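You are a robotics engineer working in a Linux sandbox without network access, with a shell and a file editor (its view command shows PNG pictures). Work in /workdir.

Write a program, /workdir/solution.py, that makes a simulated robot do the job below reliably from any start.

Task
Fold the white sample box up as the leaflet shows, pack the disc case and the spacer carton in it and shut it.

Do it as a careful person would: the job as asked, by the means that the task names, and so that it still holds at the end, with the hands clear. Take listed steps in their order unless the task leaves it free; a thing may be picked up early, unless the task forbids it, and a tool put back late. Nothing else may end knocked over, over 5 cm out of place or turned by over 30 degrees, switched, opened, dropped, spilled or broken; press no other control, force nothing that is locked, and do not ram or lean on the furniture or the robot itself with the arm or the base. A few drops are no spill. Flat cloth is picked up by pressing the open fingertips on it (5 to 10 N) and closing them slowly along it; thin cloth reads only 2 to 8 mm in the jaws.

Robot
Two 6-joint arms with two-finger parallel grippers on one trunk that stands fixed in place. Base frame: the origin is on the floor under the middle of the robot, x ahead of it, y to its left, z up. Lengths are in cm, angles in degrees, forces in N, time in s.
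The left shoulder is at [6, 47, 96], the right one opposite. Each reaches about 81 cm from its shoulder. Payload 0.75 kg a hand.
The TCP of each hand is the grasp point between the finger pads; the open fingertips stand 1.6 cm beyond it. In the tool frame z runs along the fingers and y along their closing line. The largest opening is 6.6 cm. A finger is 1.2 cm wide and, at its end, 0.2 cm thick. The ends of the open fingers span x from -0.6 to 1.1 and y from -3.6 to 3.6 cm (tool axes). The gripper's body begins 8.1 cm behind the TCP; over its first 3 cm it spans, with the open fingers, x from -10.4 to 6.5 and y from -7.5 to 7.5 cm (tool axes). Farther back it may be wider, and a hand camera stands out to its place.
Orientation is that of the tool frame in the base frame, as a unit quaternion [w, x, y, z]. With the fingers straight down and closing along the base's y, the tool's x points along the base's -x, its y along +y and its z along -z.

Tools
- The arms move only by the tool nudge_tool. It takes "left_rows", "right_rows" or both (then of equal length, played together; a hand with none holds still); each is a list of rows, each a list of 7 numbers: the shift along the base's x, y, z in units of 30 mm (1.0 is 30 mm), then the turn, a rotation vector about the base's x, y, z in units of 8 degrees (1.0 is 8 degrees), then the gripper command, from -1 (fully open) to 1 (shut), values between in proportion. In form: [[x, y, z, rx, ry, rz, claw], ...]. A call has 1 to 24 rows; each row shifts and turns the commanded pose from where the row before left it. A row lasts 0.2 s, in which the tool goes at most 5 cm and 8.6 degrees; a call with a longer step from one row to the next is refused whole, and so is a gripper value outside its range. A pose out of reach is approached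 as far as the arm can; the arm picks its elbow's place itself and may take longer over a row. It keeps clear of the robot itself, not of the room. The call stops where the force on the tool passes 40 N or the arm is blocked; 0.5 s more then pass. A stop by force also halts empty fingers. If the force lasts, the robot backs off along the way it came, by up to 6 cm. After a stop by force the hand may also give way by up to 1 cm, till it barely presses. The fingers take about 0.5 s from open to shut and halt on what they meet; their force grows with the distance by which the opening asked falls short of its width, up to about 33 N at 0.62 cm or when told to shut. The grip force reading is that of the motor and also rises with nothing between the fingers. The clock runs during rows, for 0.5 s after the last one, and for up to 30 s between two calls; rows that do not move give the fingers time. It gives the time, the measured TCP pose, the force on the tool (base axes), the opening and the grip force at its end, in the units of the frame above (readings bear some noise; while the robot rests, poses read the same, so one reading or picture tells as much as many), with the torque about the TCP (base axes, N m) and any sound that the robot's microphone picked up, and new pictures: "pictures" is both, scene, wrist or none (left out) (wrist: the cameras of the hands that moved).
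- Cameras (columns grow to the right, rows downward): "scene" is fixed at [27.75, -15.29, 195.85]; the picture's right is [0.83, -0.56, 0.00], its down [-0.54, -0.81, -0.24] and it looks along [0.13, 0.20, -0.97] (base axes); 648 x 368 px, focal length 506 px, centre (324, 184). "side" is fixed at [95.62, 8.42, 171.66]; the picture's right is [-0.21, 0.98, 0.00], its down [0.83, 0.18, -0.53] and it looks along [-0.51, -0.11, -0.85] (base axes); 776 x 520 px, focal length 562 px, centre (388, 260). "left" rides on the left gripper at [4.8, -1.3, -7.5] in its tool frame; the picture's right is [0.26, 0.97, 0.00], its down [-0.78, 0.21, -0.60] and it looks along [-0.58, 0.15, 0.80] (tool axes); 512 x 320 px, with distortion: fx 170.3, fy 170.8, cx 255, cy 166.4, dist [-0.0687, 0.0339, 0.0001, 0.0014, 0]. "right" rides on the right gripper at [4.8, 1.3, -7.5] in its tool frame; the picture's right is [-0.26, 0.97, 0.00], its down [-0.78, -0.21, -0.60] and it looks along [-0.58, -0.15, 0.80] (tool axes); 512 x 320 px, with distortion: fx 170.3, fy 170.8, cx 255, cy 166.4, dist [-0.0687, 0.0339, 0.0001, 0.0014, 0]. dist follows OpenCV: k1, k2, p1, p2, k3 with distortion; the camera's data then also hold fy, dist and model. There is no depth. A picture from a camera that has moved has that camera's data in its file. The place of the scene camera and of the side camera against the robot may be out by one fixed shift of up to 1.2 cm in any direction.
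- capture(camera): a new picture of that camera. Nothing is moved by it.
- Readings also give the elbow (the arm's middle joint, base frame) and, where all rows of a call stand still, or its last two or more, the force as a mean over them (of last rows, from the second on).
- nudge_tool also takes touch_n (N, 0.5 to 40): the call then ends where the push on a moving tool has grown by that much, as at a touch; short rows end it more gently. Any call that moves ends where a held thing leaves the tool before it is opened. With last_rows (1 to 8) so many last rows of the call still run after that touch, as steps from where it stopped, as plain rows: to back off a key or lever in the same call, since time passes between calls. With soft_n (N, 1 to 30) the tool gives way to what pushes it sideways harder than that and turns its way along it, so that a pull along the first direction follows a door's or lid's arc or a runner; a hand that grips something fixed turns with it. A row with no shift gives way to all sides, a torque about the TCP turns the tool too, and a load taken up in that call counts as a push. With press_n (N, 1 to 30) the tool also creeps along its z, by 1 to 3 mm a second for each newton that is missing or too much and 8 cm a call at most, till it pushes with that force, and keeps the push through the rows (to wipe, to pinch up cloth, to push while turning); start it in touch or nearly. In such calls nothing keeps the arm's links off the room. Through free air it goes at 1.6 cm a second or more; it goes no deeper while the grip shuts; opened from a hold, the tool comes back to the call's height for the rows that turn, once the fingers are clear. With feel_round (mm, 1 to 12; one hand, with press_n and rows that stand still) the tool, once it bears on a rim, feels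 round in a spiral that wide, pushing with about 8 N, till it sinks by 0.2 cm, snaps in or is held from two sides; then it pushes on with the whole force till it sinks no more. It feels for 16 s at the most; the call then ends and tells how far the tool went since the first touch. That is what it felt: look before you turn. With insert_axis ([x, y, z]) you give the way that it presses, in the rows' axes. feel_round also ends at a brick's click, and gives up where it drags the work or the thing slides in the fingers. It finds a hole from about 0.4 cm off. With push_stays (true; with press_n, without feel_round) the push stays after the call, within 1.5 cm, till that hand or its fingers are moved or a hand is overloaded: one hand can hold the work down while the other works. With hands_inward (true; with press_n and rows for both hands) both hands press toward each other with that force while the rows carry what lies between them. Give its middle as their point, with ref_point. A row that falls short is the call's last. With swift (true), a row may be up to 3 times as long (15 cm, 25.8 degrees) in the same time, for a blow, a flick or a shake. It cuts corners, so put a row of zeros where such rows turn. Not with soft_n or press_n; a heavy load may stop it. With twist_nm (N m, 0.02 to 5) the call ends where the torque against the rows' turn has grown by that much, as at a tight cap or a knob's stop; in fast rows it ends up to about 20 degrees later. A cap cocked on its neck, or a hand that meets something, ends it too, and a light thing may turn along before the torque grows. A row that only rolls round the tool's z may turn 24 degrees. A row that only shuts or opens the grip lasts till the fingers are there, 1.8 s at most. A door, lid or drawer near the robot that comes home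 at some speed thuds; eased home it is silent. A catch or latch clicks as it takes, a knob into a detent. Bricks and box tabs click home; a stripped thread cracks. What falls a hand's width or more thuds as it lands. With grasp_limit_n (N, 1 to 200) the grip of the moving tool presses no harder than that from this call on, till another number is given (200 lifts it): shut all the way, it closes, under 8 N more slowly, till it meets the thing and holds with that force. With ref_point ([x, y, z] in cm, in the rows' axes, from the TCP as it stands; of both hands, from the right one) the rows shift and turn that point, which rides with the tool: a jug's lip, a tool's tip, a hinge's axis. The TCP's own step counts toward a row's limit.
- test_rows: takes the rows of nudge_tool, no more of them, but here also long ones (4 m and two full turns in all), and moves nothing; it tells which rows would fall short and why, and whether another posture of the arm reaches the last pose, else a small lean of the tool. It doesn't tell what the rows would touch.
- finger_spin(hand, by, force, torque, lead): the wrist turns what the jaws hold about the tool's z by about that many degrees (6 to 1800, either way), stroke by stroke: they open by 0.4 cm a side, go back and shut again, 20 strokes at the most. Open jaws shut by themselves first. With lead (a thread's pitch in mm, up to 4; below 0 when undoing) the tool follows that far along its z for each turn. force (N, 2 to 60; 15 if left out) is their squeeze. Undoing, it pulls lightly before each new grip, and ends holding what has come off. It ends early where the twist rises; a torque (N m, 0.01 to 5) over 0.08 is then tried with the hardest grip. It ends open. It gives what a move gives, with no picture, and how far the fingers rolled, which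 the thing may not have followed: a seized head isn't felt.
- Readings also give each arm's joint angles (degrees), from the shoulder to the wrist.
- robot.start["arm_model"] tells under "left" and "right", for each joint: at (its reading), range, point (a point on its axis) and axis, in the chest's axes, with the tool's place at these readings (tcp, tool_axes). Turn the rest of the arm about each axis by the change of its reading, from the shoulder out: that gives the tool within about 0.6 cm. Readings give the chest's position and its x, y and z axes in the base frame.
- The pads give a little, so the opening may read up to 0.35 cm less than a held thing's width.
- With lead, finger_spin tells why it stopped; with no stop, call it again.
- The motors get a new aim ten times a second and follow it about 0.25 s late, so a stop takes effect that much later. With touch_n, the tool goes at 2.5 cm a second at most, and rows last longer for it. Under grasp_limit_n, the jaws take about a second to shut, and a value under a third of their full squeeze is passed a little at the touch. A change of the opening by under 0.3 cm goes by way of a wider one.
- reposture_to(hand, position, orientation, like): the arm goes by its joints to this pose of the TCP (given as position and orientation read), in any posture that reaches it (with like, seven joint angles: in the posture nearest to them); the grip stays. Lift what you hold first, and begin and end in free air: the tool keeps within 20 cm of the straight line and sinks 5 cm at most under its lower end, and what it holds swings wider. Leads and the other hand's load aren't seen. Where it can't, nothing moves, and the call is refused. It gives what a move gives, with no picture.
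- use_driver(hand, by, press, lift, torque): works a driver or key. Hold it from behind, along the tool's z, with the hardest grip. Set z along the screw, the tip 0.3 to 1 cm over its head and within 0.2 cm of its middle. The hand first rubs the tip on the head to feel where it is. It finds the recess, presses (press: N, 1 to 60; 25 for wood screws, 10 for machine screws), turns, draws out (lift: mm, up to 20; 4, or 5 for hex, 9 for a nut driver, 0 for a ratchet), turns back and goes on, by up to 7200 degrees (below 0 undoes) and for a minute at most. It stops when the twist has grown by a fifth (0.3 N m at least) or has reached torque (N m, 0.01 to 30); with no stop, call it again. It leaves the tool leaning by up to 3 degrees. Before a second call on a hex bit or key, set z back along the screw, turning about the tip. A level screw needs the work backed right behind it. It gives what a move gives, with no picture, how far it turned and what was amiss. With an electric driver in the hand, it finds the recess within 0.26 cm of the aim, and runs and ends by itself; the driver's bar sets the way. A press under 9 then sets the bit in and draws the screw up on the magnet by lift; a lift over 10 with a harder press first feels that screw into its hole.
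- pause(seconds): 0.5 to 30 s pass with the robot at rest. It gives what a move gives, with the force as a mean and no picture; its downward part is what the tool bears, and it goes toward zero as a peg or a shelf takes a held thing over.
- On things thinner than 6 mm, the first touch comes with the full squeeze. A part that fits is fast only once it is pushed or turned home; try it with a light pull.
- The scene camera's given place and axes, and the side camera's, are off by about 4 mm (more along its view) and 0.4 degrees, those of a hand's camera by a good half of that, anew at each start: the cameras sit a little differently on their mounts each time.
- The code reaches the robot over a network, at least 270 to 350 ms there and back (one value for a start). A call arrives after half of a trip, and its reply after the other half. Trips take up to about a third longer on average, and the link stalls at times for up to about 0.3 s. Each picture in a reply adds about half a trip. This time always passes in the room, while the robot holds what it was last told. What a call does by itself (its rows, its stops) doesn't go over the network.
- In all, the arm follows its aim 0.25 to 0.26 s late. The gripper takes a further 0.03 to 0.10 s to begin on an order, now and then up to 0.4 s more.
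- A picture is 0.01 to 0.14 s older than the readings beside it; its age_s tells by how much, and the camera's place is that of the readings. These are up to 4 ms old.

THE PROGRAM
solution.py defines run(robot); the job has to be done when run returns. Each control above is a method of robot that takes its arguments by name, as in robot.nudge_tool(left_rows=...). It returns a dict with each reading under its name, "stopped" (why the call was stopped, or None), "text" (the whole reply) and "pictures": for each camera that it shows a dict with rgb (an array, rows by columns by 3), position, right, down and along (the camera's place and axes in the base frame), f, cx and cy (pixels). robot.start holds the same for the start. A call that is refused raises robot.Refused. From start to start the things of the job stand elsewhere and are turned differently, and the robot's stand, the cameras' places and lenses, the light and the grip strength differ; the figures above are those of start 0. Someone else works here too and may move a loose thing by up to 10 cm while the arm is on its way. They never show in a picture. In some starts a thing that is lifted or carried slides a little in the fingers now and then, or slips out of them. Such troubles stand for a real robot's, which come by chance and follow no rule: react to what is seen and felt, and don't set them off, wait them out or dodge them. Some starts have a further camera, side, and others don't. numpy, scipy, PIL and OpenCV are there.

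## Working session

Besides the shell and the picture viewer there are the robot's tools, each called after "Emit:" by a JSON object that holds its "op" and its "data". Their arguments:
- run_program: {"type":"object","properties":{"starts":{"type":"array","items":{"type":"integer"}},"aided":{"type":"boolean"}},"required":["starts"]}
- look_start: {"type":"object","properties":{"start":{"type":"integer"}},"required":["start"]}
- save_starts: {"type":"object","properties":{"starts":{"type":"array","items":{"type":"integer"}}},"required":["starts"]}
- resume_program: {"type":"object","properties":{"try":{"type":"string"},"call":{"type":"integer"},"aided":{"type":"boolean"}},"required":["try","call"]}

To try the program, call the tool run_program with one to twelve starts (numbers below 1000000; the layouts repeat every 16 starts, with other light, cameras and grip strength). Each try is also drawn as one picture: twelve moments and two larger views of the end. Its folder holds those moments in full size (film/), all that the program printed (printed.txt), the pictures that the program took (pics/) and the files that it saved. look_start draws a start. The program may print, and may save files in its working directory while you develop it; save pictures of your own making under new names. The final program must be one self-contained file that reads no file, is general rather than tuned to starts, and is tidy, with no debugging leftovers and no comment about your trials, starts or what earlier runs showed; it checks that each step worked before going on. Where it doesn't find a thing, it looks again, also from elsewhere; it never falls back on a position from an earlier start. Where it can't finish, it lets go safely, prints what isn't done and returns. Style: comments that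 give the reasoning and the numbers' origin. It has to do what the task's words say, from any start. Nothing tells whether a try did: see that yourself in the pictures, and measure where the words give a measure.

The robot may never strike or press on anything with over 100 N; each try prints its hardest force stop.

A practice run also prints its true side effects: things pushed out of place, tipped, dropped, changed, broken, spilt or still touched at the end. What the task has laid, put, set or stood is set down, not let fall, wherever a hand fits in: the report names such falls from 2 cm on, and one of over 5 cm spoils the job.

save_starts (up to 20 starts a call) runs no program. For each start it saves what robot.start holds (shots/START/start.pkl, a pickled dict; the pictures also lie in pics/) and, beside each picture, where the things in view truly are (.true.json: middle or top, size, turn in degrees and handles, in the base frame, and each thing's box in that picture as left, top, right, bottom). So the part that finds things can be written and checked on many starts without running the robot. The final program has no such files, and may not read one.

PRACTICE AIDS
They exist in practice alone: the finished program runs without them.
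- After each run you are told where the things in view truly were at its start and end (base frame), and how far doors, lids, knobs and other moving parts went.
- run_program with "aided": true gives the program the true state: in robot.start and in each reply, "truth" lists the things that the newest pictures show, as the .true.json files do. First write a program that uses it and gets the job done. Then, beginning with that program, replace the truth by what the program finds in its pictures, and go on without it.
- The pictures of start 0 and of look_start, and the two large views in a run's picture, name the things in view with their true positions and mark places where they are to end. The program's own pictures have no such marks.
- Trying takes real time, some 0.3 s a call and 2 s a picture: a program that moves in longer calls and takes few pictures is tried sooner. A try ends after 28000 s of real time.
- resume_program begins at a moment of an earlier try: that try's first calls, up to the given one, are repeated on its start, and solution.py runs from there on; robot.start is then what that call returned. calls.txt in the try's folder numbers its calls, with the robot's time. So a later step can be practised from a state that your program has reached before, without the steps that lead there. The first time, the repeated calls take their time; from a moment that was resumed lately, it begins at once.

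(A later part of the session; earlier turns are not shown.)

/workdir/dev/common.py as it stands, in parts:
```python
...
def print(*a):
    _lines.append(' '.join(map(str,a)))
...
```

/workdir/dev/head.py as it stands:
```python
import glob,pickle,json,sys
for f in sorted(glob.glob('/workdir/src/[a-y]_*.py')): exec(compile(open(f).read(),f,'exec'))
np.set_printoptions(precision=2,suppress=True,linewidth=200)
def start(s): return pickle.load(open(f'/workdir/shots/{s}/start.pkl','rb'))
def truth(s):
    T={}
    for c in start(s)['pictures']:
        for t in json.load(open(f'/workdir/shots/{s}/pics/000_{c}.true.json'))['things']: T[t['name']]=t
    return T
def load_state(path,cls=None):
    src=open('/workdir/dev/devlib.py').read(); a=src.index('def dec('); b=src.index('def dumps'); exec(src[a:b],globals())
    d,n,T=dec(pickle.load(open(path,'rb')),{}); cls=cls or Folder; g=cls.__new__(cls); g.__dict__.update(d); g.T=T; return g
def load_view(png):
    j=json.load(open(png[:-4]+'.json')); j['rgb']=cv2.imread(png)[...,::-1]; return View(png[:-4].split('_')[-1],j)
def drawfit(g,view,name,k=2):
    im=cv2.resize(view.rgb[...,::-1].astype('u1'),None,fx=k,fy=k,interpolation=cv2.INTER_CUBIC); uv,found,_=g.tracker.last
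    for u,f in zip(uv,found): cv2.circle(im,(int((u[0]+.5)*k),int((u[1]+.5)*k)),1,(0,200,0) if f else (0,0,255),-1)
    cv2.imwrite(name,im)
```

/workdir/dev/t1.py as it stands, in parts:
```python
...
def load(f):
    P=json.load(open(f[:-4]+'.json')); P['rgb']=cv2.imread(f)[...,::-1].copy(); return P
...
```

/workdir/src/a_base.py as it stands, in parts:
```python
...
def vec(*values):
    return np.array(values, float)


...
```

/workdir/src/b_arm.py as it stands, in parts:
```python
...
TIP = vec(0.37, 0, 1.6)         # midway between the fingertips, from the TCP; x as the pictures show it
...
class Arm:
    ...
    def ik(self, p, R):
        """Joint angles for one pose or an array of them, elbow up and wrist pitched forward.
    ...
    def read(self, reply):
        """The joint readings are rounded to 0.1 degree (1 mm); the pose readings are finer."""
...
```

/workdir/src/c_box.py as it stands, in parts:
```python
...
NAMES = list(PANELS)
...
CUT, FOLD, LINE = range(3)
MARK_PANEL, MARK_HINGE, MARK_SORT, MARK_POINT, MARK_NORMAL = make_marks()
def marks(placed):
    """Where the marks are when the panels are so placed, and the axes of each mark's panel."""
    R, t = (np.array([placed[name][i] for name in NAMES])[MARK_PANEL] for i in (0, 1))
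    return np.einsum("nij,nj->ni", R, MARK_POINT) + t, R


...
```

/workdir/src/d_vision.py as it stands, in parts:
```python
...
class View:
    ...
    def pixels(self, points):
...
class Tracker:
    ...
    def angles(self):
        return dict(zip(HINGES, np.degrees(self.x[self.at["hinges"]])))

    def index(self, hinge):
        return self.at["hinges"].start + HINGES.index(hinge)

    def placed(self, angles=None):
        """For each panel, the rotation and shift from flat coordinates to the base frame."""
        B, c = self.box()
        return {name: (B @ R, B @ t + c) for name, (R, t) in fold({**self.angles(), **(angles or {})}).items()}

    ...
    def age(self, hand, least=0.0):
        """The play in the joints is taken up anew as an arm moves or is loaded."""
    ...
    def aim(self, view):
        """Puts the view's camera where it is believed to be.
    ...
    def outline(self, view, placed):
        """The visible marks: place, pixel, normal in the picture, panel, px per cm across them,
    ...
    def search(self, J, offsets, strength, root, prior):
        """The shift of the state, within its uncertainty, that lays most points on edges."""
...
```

View /workdir/runs/062_start128/v704r.jpg

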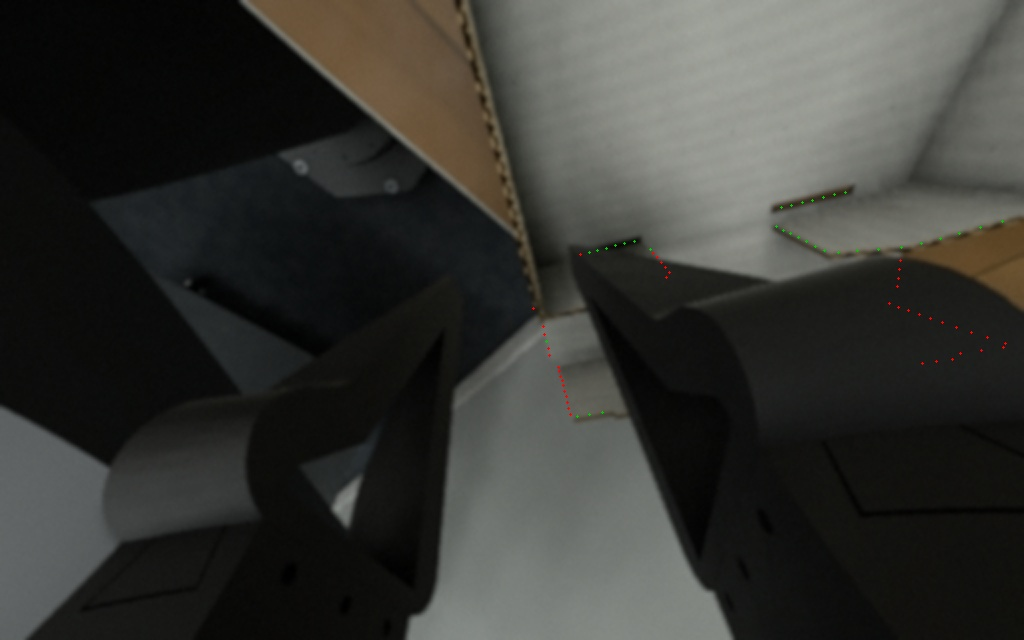

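```bash
cd /workdir; for s in 130 129; do echo "== $s"; awk '/^==== #[0-9]+ back$/{p=1} p' runs/062_start$s/out.txt | grep -v "look#" | python3 -c "
import sys,re
last=None
for l in sys.stdin:
    l=re.sub(r' ([A-Za-z]+)=-?\d+',lambda m:m[0] if m[1] in('back','lid','tuck') else '',l.rstrip())
    l=re.sub(r'np\.\w+\(([^)]*)\)|array',lambda m:m[1] or '',l); l=re.sub(' +',' ',l); l=re.sub(r' gap.*?\] miss \[.*?\]','',l); print(l[:170])" | sed -n 8,48p; done
```

```text
== 130
==== #1005 disc case
#1005 chose ('right', ((-25, 0, 0), 0))
 #1008 located 0.83 1.1 gap 6.56 ('disc', ([ 0.09, 0.01, -0.9 ]), -1, 0)
 #1013 located 0.84 0.1 gap 6.56 ('disc', ([ 0.12, -0.01, -1.01]), -1, 0)
 #1015 down 0.0 back=27 lid=-1 tuck=87 box 45.2 -0.9 0
 #1016 gripped 0.0 gap 5.32 ('disc', ([ 0.12, 0.19, -1.11]), -1, 0)
 #1025 in hand 0.79 0.0 gap 5.32 ('disc', ([ 0.14, 0.04, -0.91]), 0, 1)
 #1029 set 0.0 gap 5.34 ('disc', ([-0.06, 0.14, 5.89]), 0, 0)
 #1031 located 0.98 0.7 gap 6.22 ('disc', ([-0.09, 0.04, -0.58]), 0, 0)
==== #1032 spacer carton
 #1040 drawn 2.0 back=27 lid=-1 tuck=87 box 43.4 3.1 1
#1044 measured left side guess 89 seen 86.3+-1.2 true 89.2; fit 0.88 28 box off [0.18 0.18] 0.5
#1045 chose ('left', ((18, 0, 0), 180))
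 #1047 located 1.00 0.3 gap 6.60 ('spac', ([ 0.32, -0.04, 0.07]), -1, 0)
 #1049 located 0.99 0.0 gap 6.60 ('spac', ([ 0.29, -0.02, 0.06]), -1, 0)
 #1053 down 0.0 back=27 lid=-1 tuck=87 box 43.2 3.0 0
 #1054 gripped 0.0 gap 4.94 ('spac', ([ 0.29, -0.02, 0.06]), 0, 0)
 #1066 in hand 1.05 0.0 gap 4.94 ('disc', ([ 1.81, -3.86, -0.58]), 0, 0) ('spac', ([ 0.22, 0.06, -0.18]), 0, 0)
 #1070 set 0.0 gap 4.94 ('disc', ([ 1.81, -3.86, -0.58]), 0, 0) ('spac', ([0.22, 0.16, 5.92]), 0, 0)
 #1072 located 0.99 0.1 gap 5.84 ('disc', ([ 2.01, -4.76, -0.58]), 4, 0) ('spac', ([0.2 , 0.15, 0.05]), 0, 0)
==== #1073 lid
#1073 chose ('left', (0, ([-0. , 0.53, 0.85]), ([ 0. , 0.85, -0.53]))) ('right', (([ 0. , -8.65, 5.67]), ([-0. , -0.57, 0.82]), ([ 1., -0., -0.])))
 #1084 STOP the box is not where it was 0.0 back=27 lid=-3 tuck=88 box 43.2 3.0 0
 #1090 lid seen 13 5 0.0 back=21 lid=-3 tuck=88 box 43.3 3.1 0
==== #1092 lid
#1092 chose ('left', (0, ([-0. , 0.53, 0.85]), ([ 0. , 0.85, -0.53]))) ('right', (([ 0. , -8.65, 5.67]), ([-0. , -0.57, 0.82]), ([ 1., -0., -0.])))
 #1103 over 143.0 back=8 lid=-4 tuck=76 box 43.3 3.0 0
 #1105 hover 162.0 back=8 lid=-4 tuck=76 box 43.3 3.0 0
 #1106 near 162.0 back=8 lid=-4 tuck=76 box 43.3 3.0 0
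 #1107 push 0.3 back=8 lid=-4 tuck=76 box 43.3 3.0 0
 #1108 push 1.0 back=8 lid=-4 tuck=76 box 43.3 3.0 0
 #1109 push 0.5 back=8 lid=-4 tuck=76 box 43.3 3.0 0
 #1110 push 0.3 back=8 lid=-4 tuck=76 box 43.3 3.0 0
 #1111 down 165.0 back=8 lid=-4 tuck=76 box 43.3 3.0 0
 #1112 push 0.8 back=8 lid=-4 tuck=76 box 43.3 3.0 0
 #1113 in 168.5 back=8 lid=-4 tuck=76 box 43.3 3.0 0
 #1114 left 168.5 back=8 lid=-4 tuck=76 box 43.3 3.0 0
 #1115 pressed 0.0 back=8 lid=-4 tuck=76 box 43.3 3.0 0
 #1121 lid seen 49 56 0.0 back=8 lid=-4 tuck=76 box 43.3 3.0 0
 #1121 STOP the lid has not stayed shut 1.0 back=8 lid=-4 tuck=76 box 43.3 3.0 0
 #1123 lid seen 49 56 0.0 back=8 lid=-4 tuck=76 box 43.3 3.0 0
== 129
 #930 lid seen 15 5 0.0 back=16 lid=2 tuck=83 box 50.6 1.1 0
==== #931 disc case
#931 chose ('right', ((-25, 0, 0), 0))
 #936 located 0.86 0.9 gap 6.57 ('disc', ([-0.81, -0.32, -0.76]), 0, 0)
 #938 located 0.86 0.5 gap 6.57 ('disc', ([-0.36, -0.34, -0.85]), 0, 0)
 #941 down 0.0 back=16 lid=2 tuck=83 box 50.6 1.1 0
 #942 gripped 0.0 gap 5.33 ('disc', ([-0.46, -0.54, -0.95]), 1, 0)
 #950 in hand 0.79 0.0 gap 5.33 ('disc', ([-0.49, -0.33, -0.78]), 1, 0)
 #954 set 0.0 gap 5.33 ('disc', ([-0.39, -0.03, 6.32]), 1, 0)
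 #956 located 1.00 0.8 gap 6.23 ('disc', ([-0.62, -0.56, -0.44]), 1, 0)
==== #957 spacer carton
 #964 located 0.90 0.2 gap 0.00 ('spac', ([-0.41, -0.36, 0.01]), 0, 0)
 #979 located 0.71 0.3 gap 0.00 ('spac', ([-0.36, -0.37, 0.04]), 0, 0)
 #993 located 1.01 0.3 gap 6.60 ('spac', ([-0.58, -0.33, 0.1 ]), 0, 0)
 #996 located 1.00 0.0 gap 6.60 ('spac', ([-0.55, -0.33, 0.12]), 0, 0)
 #1000 down 0.0 back=16 lid=2 tuck=83 box 50.6 1.1 0
 #1001 gripped 0.0 gap 5.08 ('spac', ([-0.55, -0.33, 0.12]), 0, 0)
 #1011 in hand 1.01 0.0 gap 5.08 ('spac', ([-0.52, -0.33, 0.06]), 0, 1)
 #1017 set 0.0 gap 5.08 ('spac', ([-1.02, -0.03, 3.86]), 0, 0)
 #1019 located 1.01 0.3 gap 5.77 ('spac', ([-0.55, -0.32, 0.16]), 0, 0)
#1019 chose ('right', ((-25, 0, 0), 0))
 #1023 located 1.00 0.1 gap 5.77 ('spac', ([-0.64, -0.39, 0.21]), -1, 0)
 #1028 located 1.00 0.2 gap 5.77 ('spac', ([-0.52, -0.3 , 0.13]), 0, 0)
 #1032 down 0.0 back=16 lid=2 tuck=83 box 50.6 1.1 0
 #1033 gripped 0.0 gap 4.93 ('spac', ([-0.52, -0.3 , 0.13]), 0, 0)
 #1043 in hand 1.06 0.0 gap 4.93 ('disc', ([-0.62, -0.56, -0.44]), 1, 0) ('spac', ([-0.42, -0.37, 0.03]), -1, 1)
 #1049 set 0.0 gap 4.93 ('disc', ([-0.62, -0.56, -0.44]), 1, 0) ('spac', ([-0.62, -0.27, 6.13]), -1, 0)
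 #1051 located 1.00 0.2 gap 5.83 ('disc', ([-0.42, -0.76, -0.44]), 1, 0) ('spac', ([-0.48, -0.49, 0.13]), 0, 0)
==== #1052 lid
 #1059 drawn 1.0 back=17 lid=2 tuck=83 box 48.4 1.3 1
#1063 measured left side guess 89 seen 89.7+-0.7 true 88.8; fit 0.75 58 box off [-0.43 -0.41] 0.3
#1063 chose ('left', (0, ([-0. , 0.53, 0.85]), ([ 0. , 0.85, -0.53]))) ('right', (([-4. , -8.63, 5.59]), ([-0. , -0.42, 0.91]), ([ 1., -0., -0.])))
 #1087 over 143.0 back=6 tuck=71 box 48.4 1.0 0
 #1089 hover 162.0 back=6 tuck=71 box 48.4 1.0 0
 #1090 near 162.0 back=6 tuck=71 box 48.4 1.0 0
 #1091 push 0.6 back=6 tuck=71 box 48.4 1.0 0
 #1092 push 0.4 back=6 tuck=71 box 48.4 1.0 0
 #1093 push 0.3 back=6 tuck=71 box 48.4 1.0 0
 #1094 push 0.5 back=6 tuck=71 box 48.4 1.0 0
 #1095 down 165.0 back=6 tuck=71 box 48.4 1.0 0
 #1096 push 0.7 back=6 tuck=71 box 48.4 1.0 0
```

```bash
cd /workdir; ls runs/062_start130 | grep -E "^v(107[3-9]|108|109|110)"| tr '\n' ' '; sed -n '/==== #1073 lid/,/#1103/p' runs/062_start130/out.txt | cut -c1-150; cat > dev/mont.py <<'E'
import cv2,sys,numpy as np
# mont.py out cols width files...
cols=int(sys.argv[2]); w=int(sys.argv[3]); ims=[]
for f in sys.argv[4:]:
    im=cv2.resize(cv2.imread(f),(w,w*5//8),interpolation=cv2.INTER_AREA); cv2.putText(im,f.split('/')[-1],(5,18),0,.6,(0,255,255),2); ims.append(im)
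while len(ims)%cols: ims.append(0*ims[0])
cv2.imwrite(sys.argv[1],np.vstack([np.hstack(ims[i:i+cols]) for i in range(0,len(ims),cols)]))
E
cd runs/062_start130; python3 ../../dev/mont.py /tmp/a.jpg 2 760 $(ls | grep -E "^v(107[89]|108|109|110)" | head -6)
```

```text
v1078r.jpg v1083l.jpg v1084s.jpg v108l.jpg v1091s.jpg v1095r.jpg v1100l.jpg v1101s.jpg ==== #1073 lid
#1073 chose ('left', (0, array([-0.  ,  0.53,  0.85]), array([ 0.  ,  0.85, -0.53]))) ('right', (array([ 0.  , -8.65,  5.67]), array([-0.  , -0.57,  0
   look#1078 r 0.76 74 moved [ 0.06 -0.08  0.07]
   look#1083 l 0.00 1 moved [ 0.  0. -0.]
   look#1084 scene 0.51 128 [43.37  3.19 73.92] 22.5
   #1084 STOP the box is not where it was 0.0 gap 0.00 g18 F [-1.  0. -1.] miss [-0.03  0.03  0.04] RS=90 RBE=85 RFE=90 back=27 front=89 top=90 inner=
   #1090 lid seen 13 5 0.0 gap 6.60 g0 F [-1. -0.  1.] miss [-0.01 -0.04  0.3 ] RS=90 RBE=85 RFE=90 back=21 front=89 top=90 inner=89 LS=89 RW=96 LBE=8
   look#1091 scene 0.77 222 [43.52  3.28 73.92] 22.5
==== #1092 lid
#1092 chose ('left', (0, array([-0.  ,  0.53,  0.85]), array([ 0.  ,  0.85, -0.53]))) ('right', (array([ 0.  , -8.65,  5.67]), array([-0.  , -0.57,  0
   look#1095 r 0.75 73 moved [0.06 0.   0.02]
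   look#1100 l 0.68 74 moved [0.22 0.01 0.03]
   look#1101 scene 0.00 115 [43.52  3.27 73.92] 22.6
   #1103 over 143.0 gap 0.00 g18 F [ 1. -3.  1.] miss [-0.12 -0.2   0.09] RS=90 RBE=85 RFE=90 back=8 front=89 top=90 inner=89 LS=89 RW=96 LBE=86 LFE=9
```

View /tmp/a.jpg

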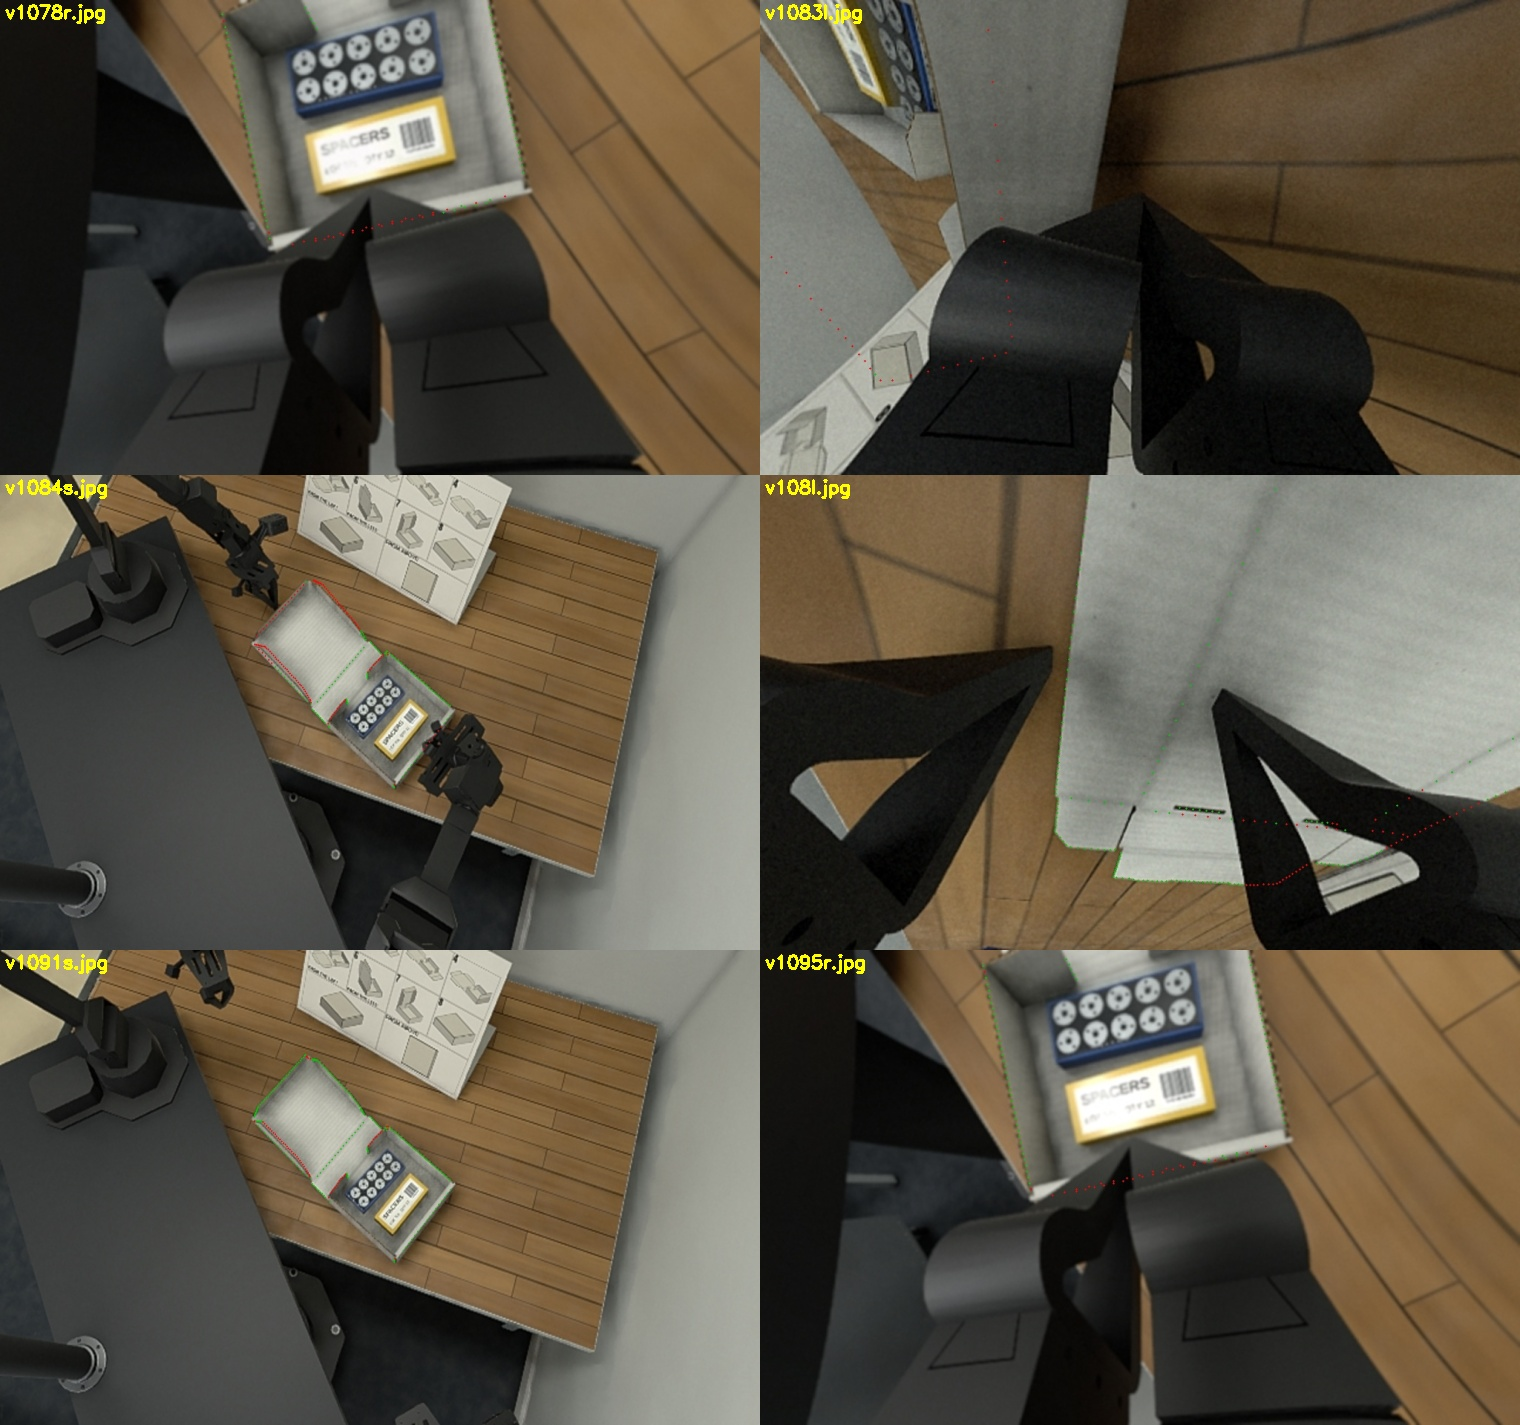

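```bash
cd /workdir; python3 - <<'E'
exec(open('dev/head.py').read())
for n in (1044,):
    g=load_state('runs/062_start130/state_%d.pkl'%n); print({k:round(v) for k,v in g.tracker.angles().items()})
E
awk '/^==== #[0-9]+ back$/{p=1} p' runs/062_start139/out.txt | head -24 | cut -c1-140; cd runs/062_start139; ls | grep -E "^v[0-9]+[lrs].jpg" | sed 's/v//' | sort -n | tail -32 | tr '\n' ' '
```

```text
{'front': 89, 'top': 88, 'inner': 90, 'back': 25, 'lid': 2, 'tuck': 86, 'right side': 90, 'right front ear': 90, 'right back ear': 84, 'right wing': 95, 'left side': 86, 'left front ear': 90, 'left back ear': 86, 'left wing': 97}
==== #834 back
#834 chose ('left', ('left wing', 0, 25, -1)) ('right', (array([ 0.  , -2.  ,  0.45]), array([ 0.15, -0.27,  0.95]), array([0.87, 0.5 , 0.  
   look#840 r 0.00 7 moved [0. 0. 0.]
   look#841 scene 0.71 94 [39.79 -0.74 74.04] -8.7
   look#850 l 0.00 19 moved [ 0. -0. -0.]
   look#851 scene 0.69 103 [39.82 -0.77 74.04] -8.5
   #851 STOP the box is not where it was 0.0 gap 3.46 g0 F [-3.  2.  0.] miss [ 0.18 -0.06  0.12] LS=90 LFE=90 LBE=86 front=90 top=84 inner=
   #857 lid seen 9 -7 0.0 gap 6.57 g0 F [-1. -0. -2.] miss [-0.07  0.   -0.08] LS=90 LFE=90 LBE=86 front=90 top=84 inner=95 RS=90 RFE=90 RBE
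   look#858 scene 0.75 169 [39.67 -1.13 74.04] -8.5
==== #861 back
#861 chose ('left', ('left wing', 0, 25, -1)) ('right', (array([ 0.  , -2.  ,  0.45]), array([ 0.15, -0.27,  0.95]), array([0.87, 0.5 , 0.  
   look#864 r 0.00 6 moved [0. 0. 0.]
   look#865 scene 0.72 134 [39.67 -1.14 74.05] -8.5
   look#871 l 0.00 16 moved [ 0. -0. -0.]
   look#872 scene 0.69 100 [39.69 -1.16 74.05] -8.4
   #872 STOP the box is not where it was 1.0 gap 3.46 g0 F [-1.  2.  1.] miss [ 0.01 -0.    0.09] LS=90 LFE=90 LBE=86 front=90 top=84 inner=
   #878 lid seen 1 1 0.0 gap 6.57 g0 F [-1.  1. -1.] miss [-0.11  0.1  -0.05] LS=90 LFE=90 LBE=86 front=90 top=84 inner=95 RS=90 RFE=90 RBE=
   look#879 scene 0.74 149 [39.7  -0.94 74.05] -8.8
==== #883 back
#883 chose ('left', ('left wing', 0, 25, -1)) ('right', (array([ 0.  , -2.  ,  0.45]), array([ 0.15, -0.27,  0.95]), array([0.87, 0.5 , 0.  
   look#887 r 0.00 6 moved [0. 0. 0.]
   look#888 scene 0.71 115 [39.7  -0.96 74.05] -8.8
   look#894 l 0.00 14 moved [ 0. -0. -0.]
   look#895 scene 0.62 79 [39.72 -1.01 74.06] -8.6
803l.jpg 808l.jpg 817s.jpg 818l.jpg 824l.jpg 832s.jpg 833l.jpg 840r.jpg 841s.jpg 850l.jpg 851s.jpg 858s.jpg 864r.jpg 865s.jpg 871l.jpg 872s.jpg 879s.jpg 887r.jpg 888s.jpg 894l.jpg 895s.jpg 902s.jpg 911r.jpg 912s.jpg 920l.jpg 921s.jpg 928s.jpg 936r.jpg 937s.jpg 942s.jpg 950r.jpg 951s.jpg 
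```

```bash
cd /workdir; sed -n '/^def tints/,/^class Item/p' src/h_find.py; sed -n '/def spot_box(/,/def spot_item/p' src/h_find.py | head -70;  sed -n '/def seek(/,/def watch/p' src/h_find.py
```

```text
def tints(view):
    """Maps of a picture, 1 where it is clearly so: wood, white board (wood: -1), blue, yellow."""
    smooth = cv2.GaussianBlur(view.rgb, (0, 0), 0.6)
    r, g, b = np.moveaxis(smooth / smooth[view.blue >= np.percentile(view.blue, 98)].mean(0), -1, 0)
    warm = (r - b) / (r + b + 0.2)      # the table's top has 0.25 to 0.35, a beige floor 0.12
    wood = ((warm - 0.13) / 0.07).clip(0, 1)
    return {"wood": wood, "white": (1 - wood) * ((b - 0.42) / 0.15).clip(0, 1) * (view.dark == 0) - wood,
            "blue": ((b - r) / (r + b + 0.4) / 0.1 - 0.35).clip(0, 1),
            "yellow": ((2 * g - r - b) / (r + g + b + 0.5) / 0.07 - 0.3).clip(0, 1)}


def places_round(middle, reach, step):
    steps = np.arange(-reach, reach + step / 2, step)
    return np.stack(np.meshgrid(middle[0] + steps, middle[1] + steps, TABLE), -1).reshape(-1, 3)


def matches(view, image, rim, ring, places, yaws, step):
    """Places on the table and yaws at which the points rim lie on the most of an image and the
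    points ring on the least, best first, each with the difference of the two means."""
    points, weights = np.vstack([rim, ring]), np.r_[np.ones(len(rim)) / len(rim), -np.ones(len(ring)) / len(ring)]

    def scores(places, yaws, order):
        grids = (view.pixels(places[:, None] + points @ rot(EZ, yaw).T) for yaw in yaws)
        return np.array([view.sample(image, uv, order) * view.shows(uv, 0) @ weights for uv in grids])

    coarse = scores(places, yaws, 0)
    while True:
        j, i = np.unravel_index(coarse.argmax(), coarse.shape)
        c, yaw = places[i], yaws[j]
        coarse[np.ix_(np.abs(wrap(yaws - yaw)) < 30, np.linalg.norm(places - c, axis=1) < 4 * step)] = -2
        for part in (2, 4, 8):
            near, turns = places_round(c, 3 * step / part, step / part), yaw + (yaws[1] - yaws[0]) / part * np.arange(-3, 4)
            fine = scores(near, turns, 1)
            j, i = np.unravel_index(fine.argmax(), fine.shape)
            c, yaw = near[i], turns[j]
        yield c, yaw, fine.max()


def border(half, spacing):
    """Points along a rectangle round the origin."""
    x, y = (np.linspace(-h, h, int(2 * h / spacing) + 2) for h in half[:2])
    return np.array([(a, b, 0) for a in x for b in y[[0, -1]]] + [(a, b, 0) for a in x[[0, -1]] for b in y[1:-1]])


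class Item:
    def spot_box(self, view, places, yaws):
        """Finds the box, folded as it is believed to be, by its white shape against the wood."""
        tracker = self.tracker
        (B, c), before = tracker.box(), (tracker.x, tracker.P)
        eye = (view.p - c) @ B
        grid = np.mgrid[-24:25:2, -28:45:2, 0:1][..., 0].transpose(1, 2, 0).astype(float)
        shape = (first_hit(fold(tracker.angles()), eye, grid.reshape(-1, 3))[0] >= 0).reshape(grid.shape[:2])
        found = matches(view, tints(view)["white"], grid[shape & ~binary_erosion(shape)],
                        grid[binary_dilation(shape) & ~shape], places, yaws, 2)
        most, best = 0, before
        for _, (c, yaw, _) in zip(range(8), found):
            tracker.x, tracker.P = (a.copy() for a in before)
            tracker.put(rot(EZ, yaw), c)
            tracker.disturb(1.5, 4)
            share, count = tracker.update(view)
            if share > 0.7 and count > 80 and share * count > most:
                most, best = share * count, (tracker.x, tracker.P)
            if share > 0.85 and count > 150:
                break
        tracker.x, tracker.P = best
        tracker.publish()
        return most > 0

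    def spot_leaflet(self, view):
        """The leaflet is a sheet of 42 by 29.7 cm that leans back to a height of 26.5 cm. Its upper
        part may stand against a white wall, so only the wood round its lower part counts. Seen
        whole, it scores 2."""
        def sheet(points):
            return np.array([(x, -9.65 + 0.45 * up, 0.89 * max(up, 0)) for x, up in points])

        across = np.linspace(-19, 19, 9)
        rim = sheet([(x, up) for x in across for up in (1.5, 12, 24)] + [(x, up) for x in (-20.5, -19.5, 19.5, 20.5) for up in (4, 9, 15)])
        ring = sheet([(x, -3) for x in across] + [(x, up) for x in (-22.5, -21.5, 21.5, 22.5) for up in (1, 5, 9)])
        places = self.on_table(2, 6)
        places = places[cdist(places, marks(self.tracker.placed())[0][::5]).min(1) > 9]
        c, yaw, score = next(matches(view, tints(view)["white"], rim, ring, places, np.arange(0, 360, 6), 2))
        if score > max(1.25, self.leaflet_score):
            self.leaflet_score = score
            self.leaflet = c, yaw
            self.solids["leaflet"] = Solid([(1, 0, 0, 20.4), (-1, 0, 0, 20.4), (0, 1, 0, 10), (0, -0.89, 0.45, 9.2), (0, 0, 1, 27)],
                                           c, rot(EZ, yaw))
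        return self.leaflet_score > 1.4

    def spot_item(self, view, item):
    def seek(self, name, spot):
        if not any(map(spot, self.views())):
            raise Failed("the %s is not to be seen" % name)

    def seek_item(self, item):
        self.seek(item.name, lambda view: self.spot_item(view, item))

    def locate(self, hand, item):
        """Fits an item that lies flat to a picture from a hand's camera."""
        view, before = self.picture(hand), item.c
        spread = np.r_[1, 1, 0.3, np.radians((1, 1, 4))]
        share = item.fit(view, spread)
        if share < 0.6:
            if not item.spot_in(view, places_round(before, 14, 1), 1) or item.fit(view, spread) < 0.6:
                item.c = before
                raise Stopped("the %s is not where it was" % item.name)
        self.note("located %.2f" % share, hand, np.linalg.norm(item.c - before))
        self.solids[item.name] = Solid.block(item.size, item.c, item.R)
        if np.linalg.norm(item.c - before) > 3:
            raise Stopped("the %s has moved" % item.name)

    def spot_box_nearby(self, view):
        yaws = np.degrees(self.tracker.x[3]) + np.arange(-48, 49, 6)
        return self.spot_box(view, places_round(self.tracker.box()[1], 14, 2), yaws)

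    def watch(self, hand):
```

```bash
cd /workdir/runs/062_start139; python3 - <<'E'
import cv2
for n,box in (('v851s',0),('v858s',0)):
    im=cv2.imread(n+'.jpg'); print(im.shape)
    g=(im[...,1]>170)&(im[...,2]<60)&(im[...,0]<60); import numpy as np; y,x=np.nonzero(g); cx,cy=int(x.mean()),int(y.mean())
    cv2.imwrite('/tmp/%s.jpg'%n,cv2.resize(im[max(0,cy-140):cy+140,max(0,cx-224):cx+224],None,fx=2,fy=2))
E
python3 ../../dev/mont.py /tmp/a.jpg 2 760 v840r.jpg v850l.jpg /tmp/v851s.jpg /tmp/v858s.jpg
```

```text
(736, 1296, 3)
(736, 1296, 3)
```

View /tmp/a.jpg

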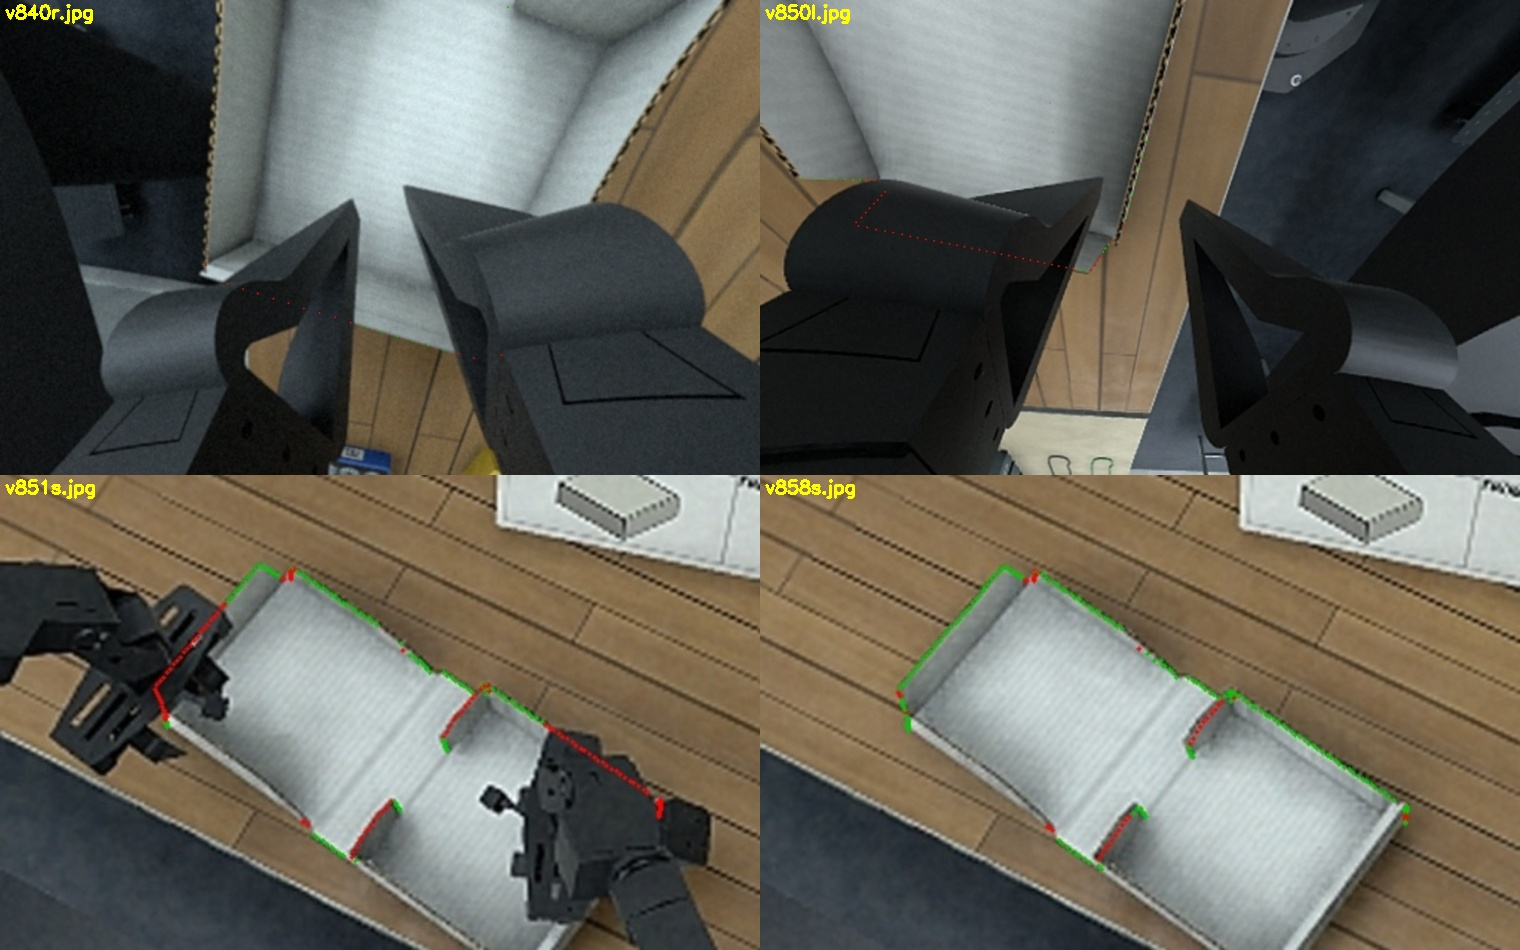

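```bash
cd /workdir; cat >> dev/head.py <<'E'
def pic_for(run,n,cam):
    """The saved picture nearest to overlay v<n><cam>.jpg."""
    o=cv2.resize(cv2.imread('%s/v%03d%s.jpg'%(run,n,cam[0])),(64,40),interpolation=cv2.INTER_AREA).astype(float); best=(1e9,None)
    for f in glob.glob('%s/pics/*_%s.png'%(run,cam)):
        k=int(f.split('/')[-1].split('_')[0])
        if -5<k-n<140: best=min(best,(np.abs(cv2.resize(cv2.imread(f),(64,40),interpolation=cv2.INTER_AREA)-o).mean(),f))
    return best[1]
def state_before(run,n,cls=None):
    ks=[int(m[1]) for f in glob.glob(run+'/state_*.pkl') for m in [re.search(r'state_(\d+).pkl',f)] if m]
    return load_state('%s/state_%d.pkl'%(run,max(k for k in ks if k<=n)),cls or Job)
def set_arm(g,run,n):
    L=pickle.load(open(run+'/log.pkl','rb'))[1]; r=[l for l in L if l['n']<=n][-1]['r']
    for h,a in g.arms.items(): a.read(r); g.tracker.age(h)
E
python3 - <<'E'
exec(open('dev/head.py').read())
run='runs/062_start139'; g=state_before(run,840); set_arm(g,run,840); f=pic_for(run,840,'right'); print(f); v=load_view(f); T=g.tracker
print({k:round(a) for k,a in T.angles().items()}); T.aim(v); B,c=T.box(); print((v.p-c)@B)
X,uv,normal,panel,scale,kind=T.outline(v,T.placed()); print([(NAMES[i],(panel==i).sum()) for i in set(panel)])
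X,R=marks(T.placed()); k=(MARK_PANEL==NAMES.index('right side'))&(MARK_SORT==CUT); print(((X[k]-c)@B)[::8], v.pixels(X[k])[::8])
E
```

```text
Traceback (most recent call last):
  File "<stdin>", line 2, in <module>
  File "<string>", line 30, in set_arm
FileNotFoundError: [Errno 2] No such file or directory: 'runs/062_start139/log.pkl'
```

```bash
cd /workdir; cat dev/e_full.py; sed -n '/def ik/,/def lead_to(/p' src/b_arm.py; cat >> dev/head.py <<'E'
def arm_from_view(g,v):
    s=1 if v.name=='right' else -1
    C=np.array([[-.26*s,.97,0],[-.78,-.21*s,-.6],[-.58,-.15*s,.8]]).T; U,_,Vt=np.linalg.svd(C); C=U@Vt
    R=v.given[0]@C.T; p=v.given[1]-R@vec(4.8,1.3*s,-7.5)+R@TIP; a=g.arms[v.name]; a.q=a.ik(p,R)[0]; g.tracker.age(v.name)
E
python3 - <<'E'
exec(open('dev/head.py').read())
run='runs/062_start139'; g=state_before(run,840); f=pic_for(run,840,'right'); print(f); v=load_view(f); arm_from_view(g,v); T=g.tracker
print({k:round(a) for k,a in T.angles().items()}); T.aim(v); B,c=T.box(); print((v.p-c)@B)
X,uv,normal,panel,scale,kind=T.outline(v,T.placed()); print([(NAMES[i],(panel==i).sum()) for i in set(panel)])
X,R=marks(T.placed()); k=(MARK_PANEL==NAMES.index('right side'))&(MARK_SORT==CUT); print(((X[k]-c)@B)[::8], v.pixels(X[k])[::8])
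E
```

```text
_perform=Job.perform
def perform(g,step):
    save(g,step.replace(' ','_'),True); n=g.robot.n; print('==== #%d'%n,step); _perform(g,step); DONE.append('%s %d'%(''.join(w[0] for w in step.split()) if ' ' in step else step,g.robot.n-n))
Job.perform=perform
_reloc=Folder.relocate
def reloc(g,steps):
    _reloc(g,steps); DONE.append('[%.0f,%.0f,%.0f]'%(*g.tracker.x[:2],np.degrees(g.tracker.x[3])))
Folder.relocate=reloc
_rec=Job.recover
def rec(g,step):
    DONE.append('STOP@%d'%g.robot.n); _rec(g,step)
Job.recover=rec
DONE=[]
LIMIT=1700
class Enough(Exception): pass
_call=Rig.call
def call(g,*a,**k):
    if g.robot.n>LIMIT: raise Enough('limit')
    return _call(g,*a,**k)
Rig.call=call
def run(robot):
    g=None
    try:
        g=setup(robot,Job); g.work()
    except (Failed,Enough) as e: print('FAILED #%d'%g.robot.n if g else 'FAILED',e)
    except Exception:
        import traceback; print(traceback.format_exc()[-190:])
        print(traceback.format_exc()); print(traceback.format_exc()[-190:])
    finally:
        builtins.print(' '.join(DONE)); flush(1)
    def ik(self, p, R):
        """Joint angles for one pose or an array of them, elbow up and wrist pitched forward.

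        Also the elbow's place, and by how much the arm could reach farther (below 0: too far).
        """
        x, y, z = np.moveaxis(p - R @ self.hand - self.shoulder, -1, 0)
        out, upper, slant = np.hypot(x, y), np.linalg.norm(self.upper), np.arctan2(self.upper[0], self.upper[2])
        cosine = np.clip((out ** 2 + z ** 2 - upper ** 2 - self.forearm ** 2) / (2 * upper * self.forearm), -1, 1)
        waist, bend = np.arctan2(y, x), np.arccos(cosine)
        lift = np.arctan2(out, z) - np.arctan2(self.forearm * np.sin(bend), upper + self.forearm * cosine)

        def heading(pitch):
            return np.stack([np.cos(waist) * np.sin(pitch), np.sin(waist) * np.sin(pitch), np.cos(pitch)], -1)

        ahead, under = heading(lift + bend), heading(lift + bend + np.pi / 2)
        M = np.stack([under, cross(ahead, under), ahead], -2) @ R
        roll, spin = np.arctan2(M[..., 1, 2], M[..., 0, 2]), np.arctan2(M[..., 2, 1], -M[..., 2, 0])
        q = np.stack([waist * self.sense, lift - slant, bend + slant, roll * self.sense,
                      np.arccos(np.clip(M[..., 2, 2], -1, 1)), spin * self.sense], -1)
        return q, self.shoulder + upper * heading(lift), upper + self.forearm - np.hypot(out, z)

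    def read(self, reply):
        """The joint readings are rounded to 0.1 degree (1 mm); the pose readings are finer."""
        w, x, y, z = reply[self.name + "_orientation"]
        R = Rotation.from_quat([x, y, z, w]).as_matrix()
        p = np.array(reply[self.name + "_position"]) + R @ TIP
        q = np.radians(reply[self.name + "_joint angles"])[JOINTS]
        p1, R1, J = self.fk(q)
        weight = vec(1, 1, 1, 10, 10, 10)
        J = J * weight[:, None]
        self.q = q + np.linalg.solve(J.T @ J + np.eye(6), J.T @ (np.r_[p - p1, rotvec(R @ R1.T)] * weight))
        self.gap = reply[self.name + "_opening"]
        self.force = np.array(reply[self.name + "_force"], float)

    def grips(self):
        return self.gap > self.opening + 0.3

    def pose(self):
        """Where the fingertips truly are, as far as is known."""
        return self.fk(self.q + self.error)[:2]

    def target(self):
        return self.fk(self.goal + self.error)[:2]

    def slack(self, q):
        """Sag and friction of each joint, as the angle by which the aim has to lead.

        Fitted to free moves; the shoulder's share grows with the lever of the hand's weight.
        """
        p, R, axes, points = self.links(q)
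        lever = cross(axes[1], p - 13.6 * R[:, 2] - points[1])[2] / 50
        sag = vec(0, 0.47 + 1.73 * lever, -0.35, 0, 0, 0)
        friction = vec(0.12, 0.17 + 0.76 * abs(lever), 0.5, 0.25, 0.3, 0.25)
        return np.radians(sag), np.radians(friction)

    @staticmethod
    def sides(heading):
        return np.array([1 - heading, 1 + heading]) / 2

    def aim_for(self, q, load):
        sag, friction = self.slack(q)
        push = self.fk(q)[2][:3].T @ load / STIFFNESS
        return self.fk(q + sag + friction * self.heading + push + (self.trim * self.sides(self.heading)).sum(0))[:2]

    def learn(self):
        """After a move in free air: adjusts the feed-forward by what the arm has missed."""
        miss = self.goal - self.q
        self.trim = np.clip(self.trim + 0.7 * miss * self.sides(self.came) * np.abs(self.came), -0.02, 0.02)

    def lead_to(self, q, opening, load):
runs/062_start139/pics/886_right.png
{'front': 90, 'top': 89, 'inner': 90, 'back': 0, 'lid': 0, 'tuck': 86, 'right side': 90, 'right front ear': 90, 'right back ear': 87, 'right wing': 92, 'left side': 90, 'left front ear': 90, 'left back ear': 86, 'left wing': 93}
[ 0.17 -0.11 17.54]
[('top', np.int64(17)), ('left side', np.int64(1)), ('back', np.int64(1)), ('right side', np.int64(1))]
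[[ 9.17 -8.57  5.26]
 [ 9.17 -4.96  5.26]
 [ 9.17 -1.35  5.26]
 [ 9.17  2.26  5.26]
 [ 9.17  5.87  5.26]] [[339.3  239.01]
 [359.42 204.67]
 [382.92 163.52]
 [411.36 113.84]
 [452.55  49.05]]
```

```bash
cd /workdir; for s in 137 140; do dev/step 062_start$s inner 'inner|top|front' 200 | grep -E "measured|over|held|STOP" | cut -c1-140 | head -14; done; grep -h measured runs/062_start*/out.txt | python3 -c "
import sys,re,collections
import numpy as np
E=collections.defaultdict(list)
for l in sys.stdin:
    for n,g,s,sd,t in re.findall(r'(?:measured|;) ([a-z ]+) guess (\S+) seen (\S+)\+-(\S+) true (\S+);',l.replace('; ','; ; ')):
        E[n.split()[-1]].append(float(s)-float(t))
for k,v in E.items(): v=np.abs(v); print(k,len(v),'med %.1f'%np.median(v),'>4:',(v>4).sum(),'>10:',(v>10).sum())"
```

```text
#503 measured right side guess 89 seen 90.3+-0.7 true 89.2; fit 1.00 57 box off [0.05 0.38] -0.5
#524 measured inner guess 16 seen 11.8+-1.6 true 14.9; fit 0.97 76 box off [0.17 0.35] -0.4
 #540 stopped in row 3 (right hand): the force on the tool passed its limit at 42 N (the readings are from after the stop); the commanded po
#545 measured inner guess 22 seen 20.1+-1.6 true 21.8; fit 0.98 64 box off [0. 0.3] -0.4
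 #562 stopped in row 3 (right hand): the force on the tool passed its limit at 42 N (the readings are from after the stop); the commanded po
#567 measured inner guess 30 seen 26.8+-1.4 true 28.3; fit 0.99 66 box off [0.09 0.33] 0.1
#588 measured right side guess 89 seen 90.2+-1.0 true 88.2; fit 0.74 43 box off [0.03 0.27] -0.5
 #607 stopped in row 3 (right hand): the force on the tool passed its limit at 44 N (the readings are from after the stop); the commanded po
#612 measured inner guess 37 seen 73.0+-2.0 true 73.0; fit 0.00 6 box off [-0.3 0.37] -1.9
 #628 over 157.0 gap 2.73 g0 F [ 4. -3. 19.] miss [-0.59 -0.1 -0.51] inner=36 box 40.8 2.5 0
 #629 held 157.0 gap 2.73 g0 F [ 5. -3. 18.] miss [-0.59 -0.09 -0.51] inner=36 box 40.8 2.5 0
#633 measured inner guess 80 seen 60.6+-2.3 true 35.7; fit 0.80 69 box off [0.07 0.32] -0.2
 #641 over 157.0 gap 2.27 g0 F [ 2. -3. 18.] miss [-0.31 0.06 -0.12] inner=30 box 40.7 2.4 0
 #642 held 157.0 gap 2.27 g0 F [ 2. -4. 18.] miss [-0.32 0.07 -0.12] inner=30 box 40.7 2.4 0
 #422 stopped in row 2 (right hand): the force on the tool passed its limit at 47 N (the readings are from after the stop); the commanded po
#427 measured inner guess 10 seen 11.8+-1.2 true 13.4; fit 0.93 86 box off [0.35 0.04] 0.2
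 #441 stopped in row 2 (right hand): the force on the tool passed its limit at 46 N (the readings are from after the stop); the commanded po
#446 measured inner guess 22 seen 23.1+-1.1 true 24.8; fit 0.93 89 box off [0.32 0.02] -0.1
 #464 stopped in row 4 (right hand): the force on the tool passed its limit at 40 N (the readings are from after the stop); the commanded po
#469 measured inner guess 33 seen 71.5+-2.0 true 76.3; fit 0.00 13 box off [ 1.16 -0.27] 1.1
 #484 over 157.0 gap 2.62 g0 F [ 0. -7. 22.] miss [-0.11 -0.24 -0.06] inner=31 box 40.5 -1.8 0
 #485 held 157.0 gap 2.60 g0 F [ 0. -6. 22.] miss [-0.11 -0.22 -0.07] inner=31 box 40.5 -1.8 0
#489 measured inner guess 80 seen 73.4+-1.5 true 31.1; fit 0.80 107 box off [ 0.3 -0.04] -0.4
 #496 over 157.0 gap 2.68 g0 F [ 2. -3. 21.] miss [-0.11 -0.25 -0.05] inner=29 box 40.5 -1.6 0
 #497 held 157.0 gap 2.68 g0 F [ 2. -3. 22.] miss [-0.11 -0.24 -0.05] inner=29 box 40.5 -1.6 0
#501 measured inner guess 80 seen 73.0+-3.6 true 29.3; fit 0.90 124 box off [0.37 0.03] -0.4
#515 measured left side guess 89 seen 86.4+-0.6 true 87.4; fit 0.91 122 box off [0.3 0.01] -0.1
 #526 over 157.0 gap 3.00 g0 F [ 1. -8. 23.] miss [-0.12 -0.39 -0.05] inner=29 box 38.7 -1.7 0
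side 370 med 0.6 >4: 6 >10: 4
ear 144 med 0.4 >4: 19 >10: 8
inner 112 med 2.6 >4: 44 >10: 30
front 34 med 4.8 >4: 17 >10: 12
top 23 med 31.1 >4: 20 >10: 17
tuck 111 med 0.3 >4: 1 >10: 0
wing 89 med 1.1 >4: 4 >10: 1
```

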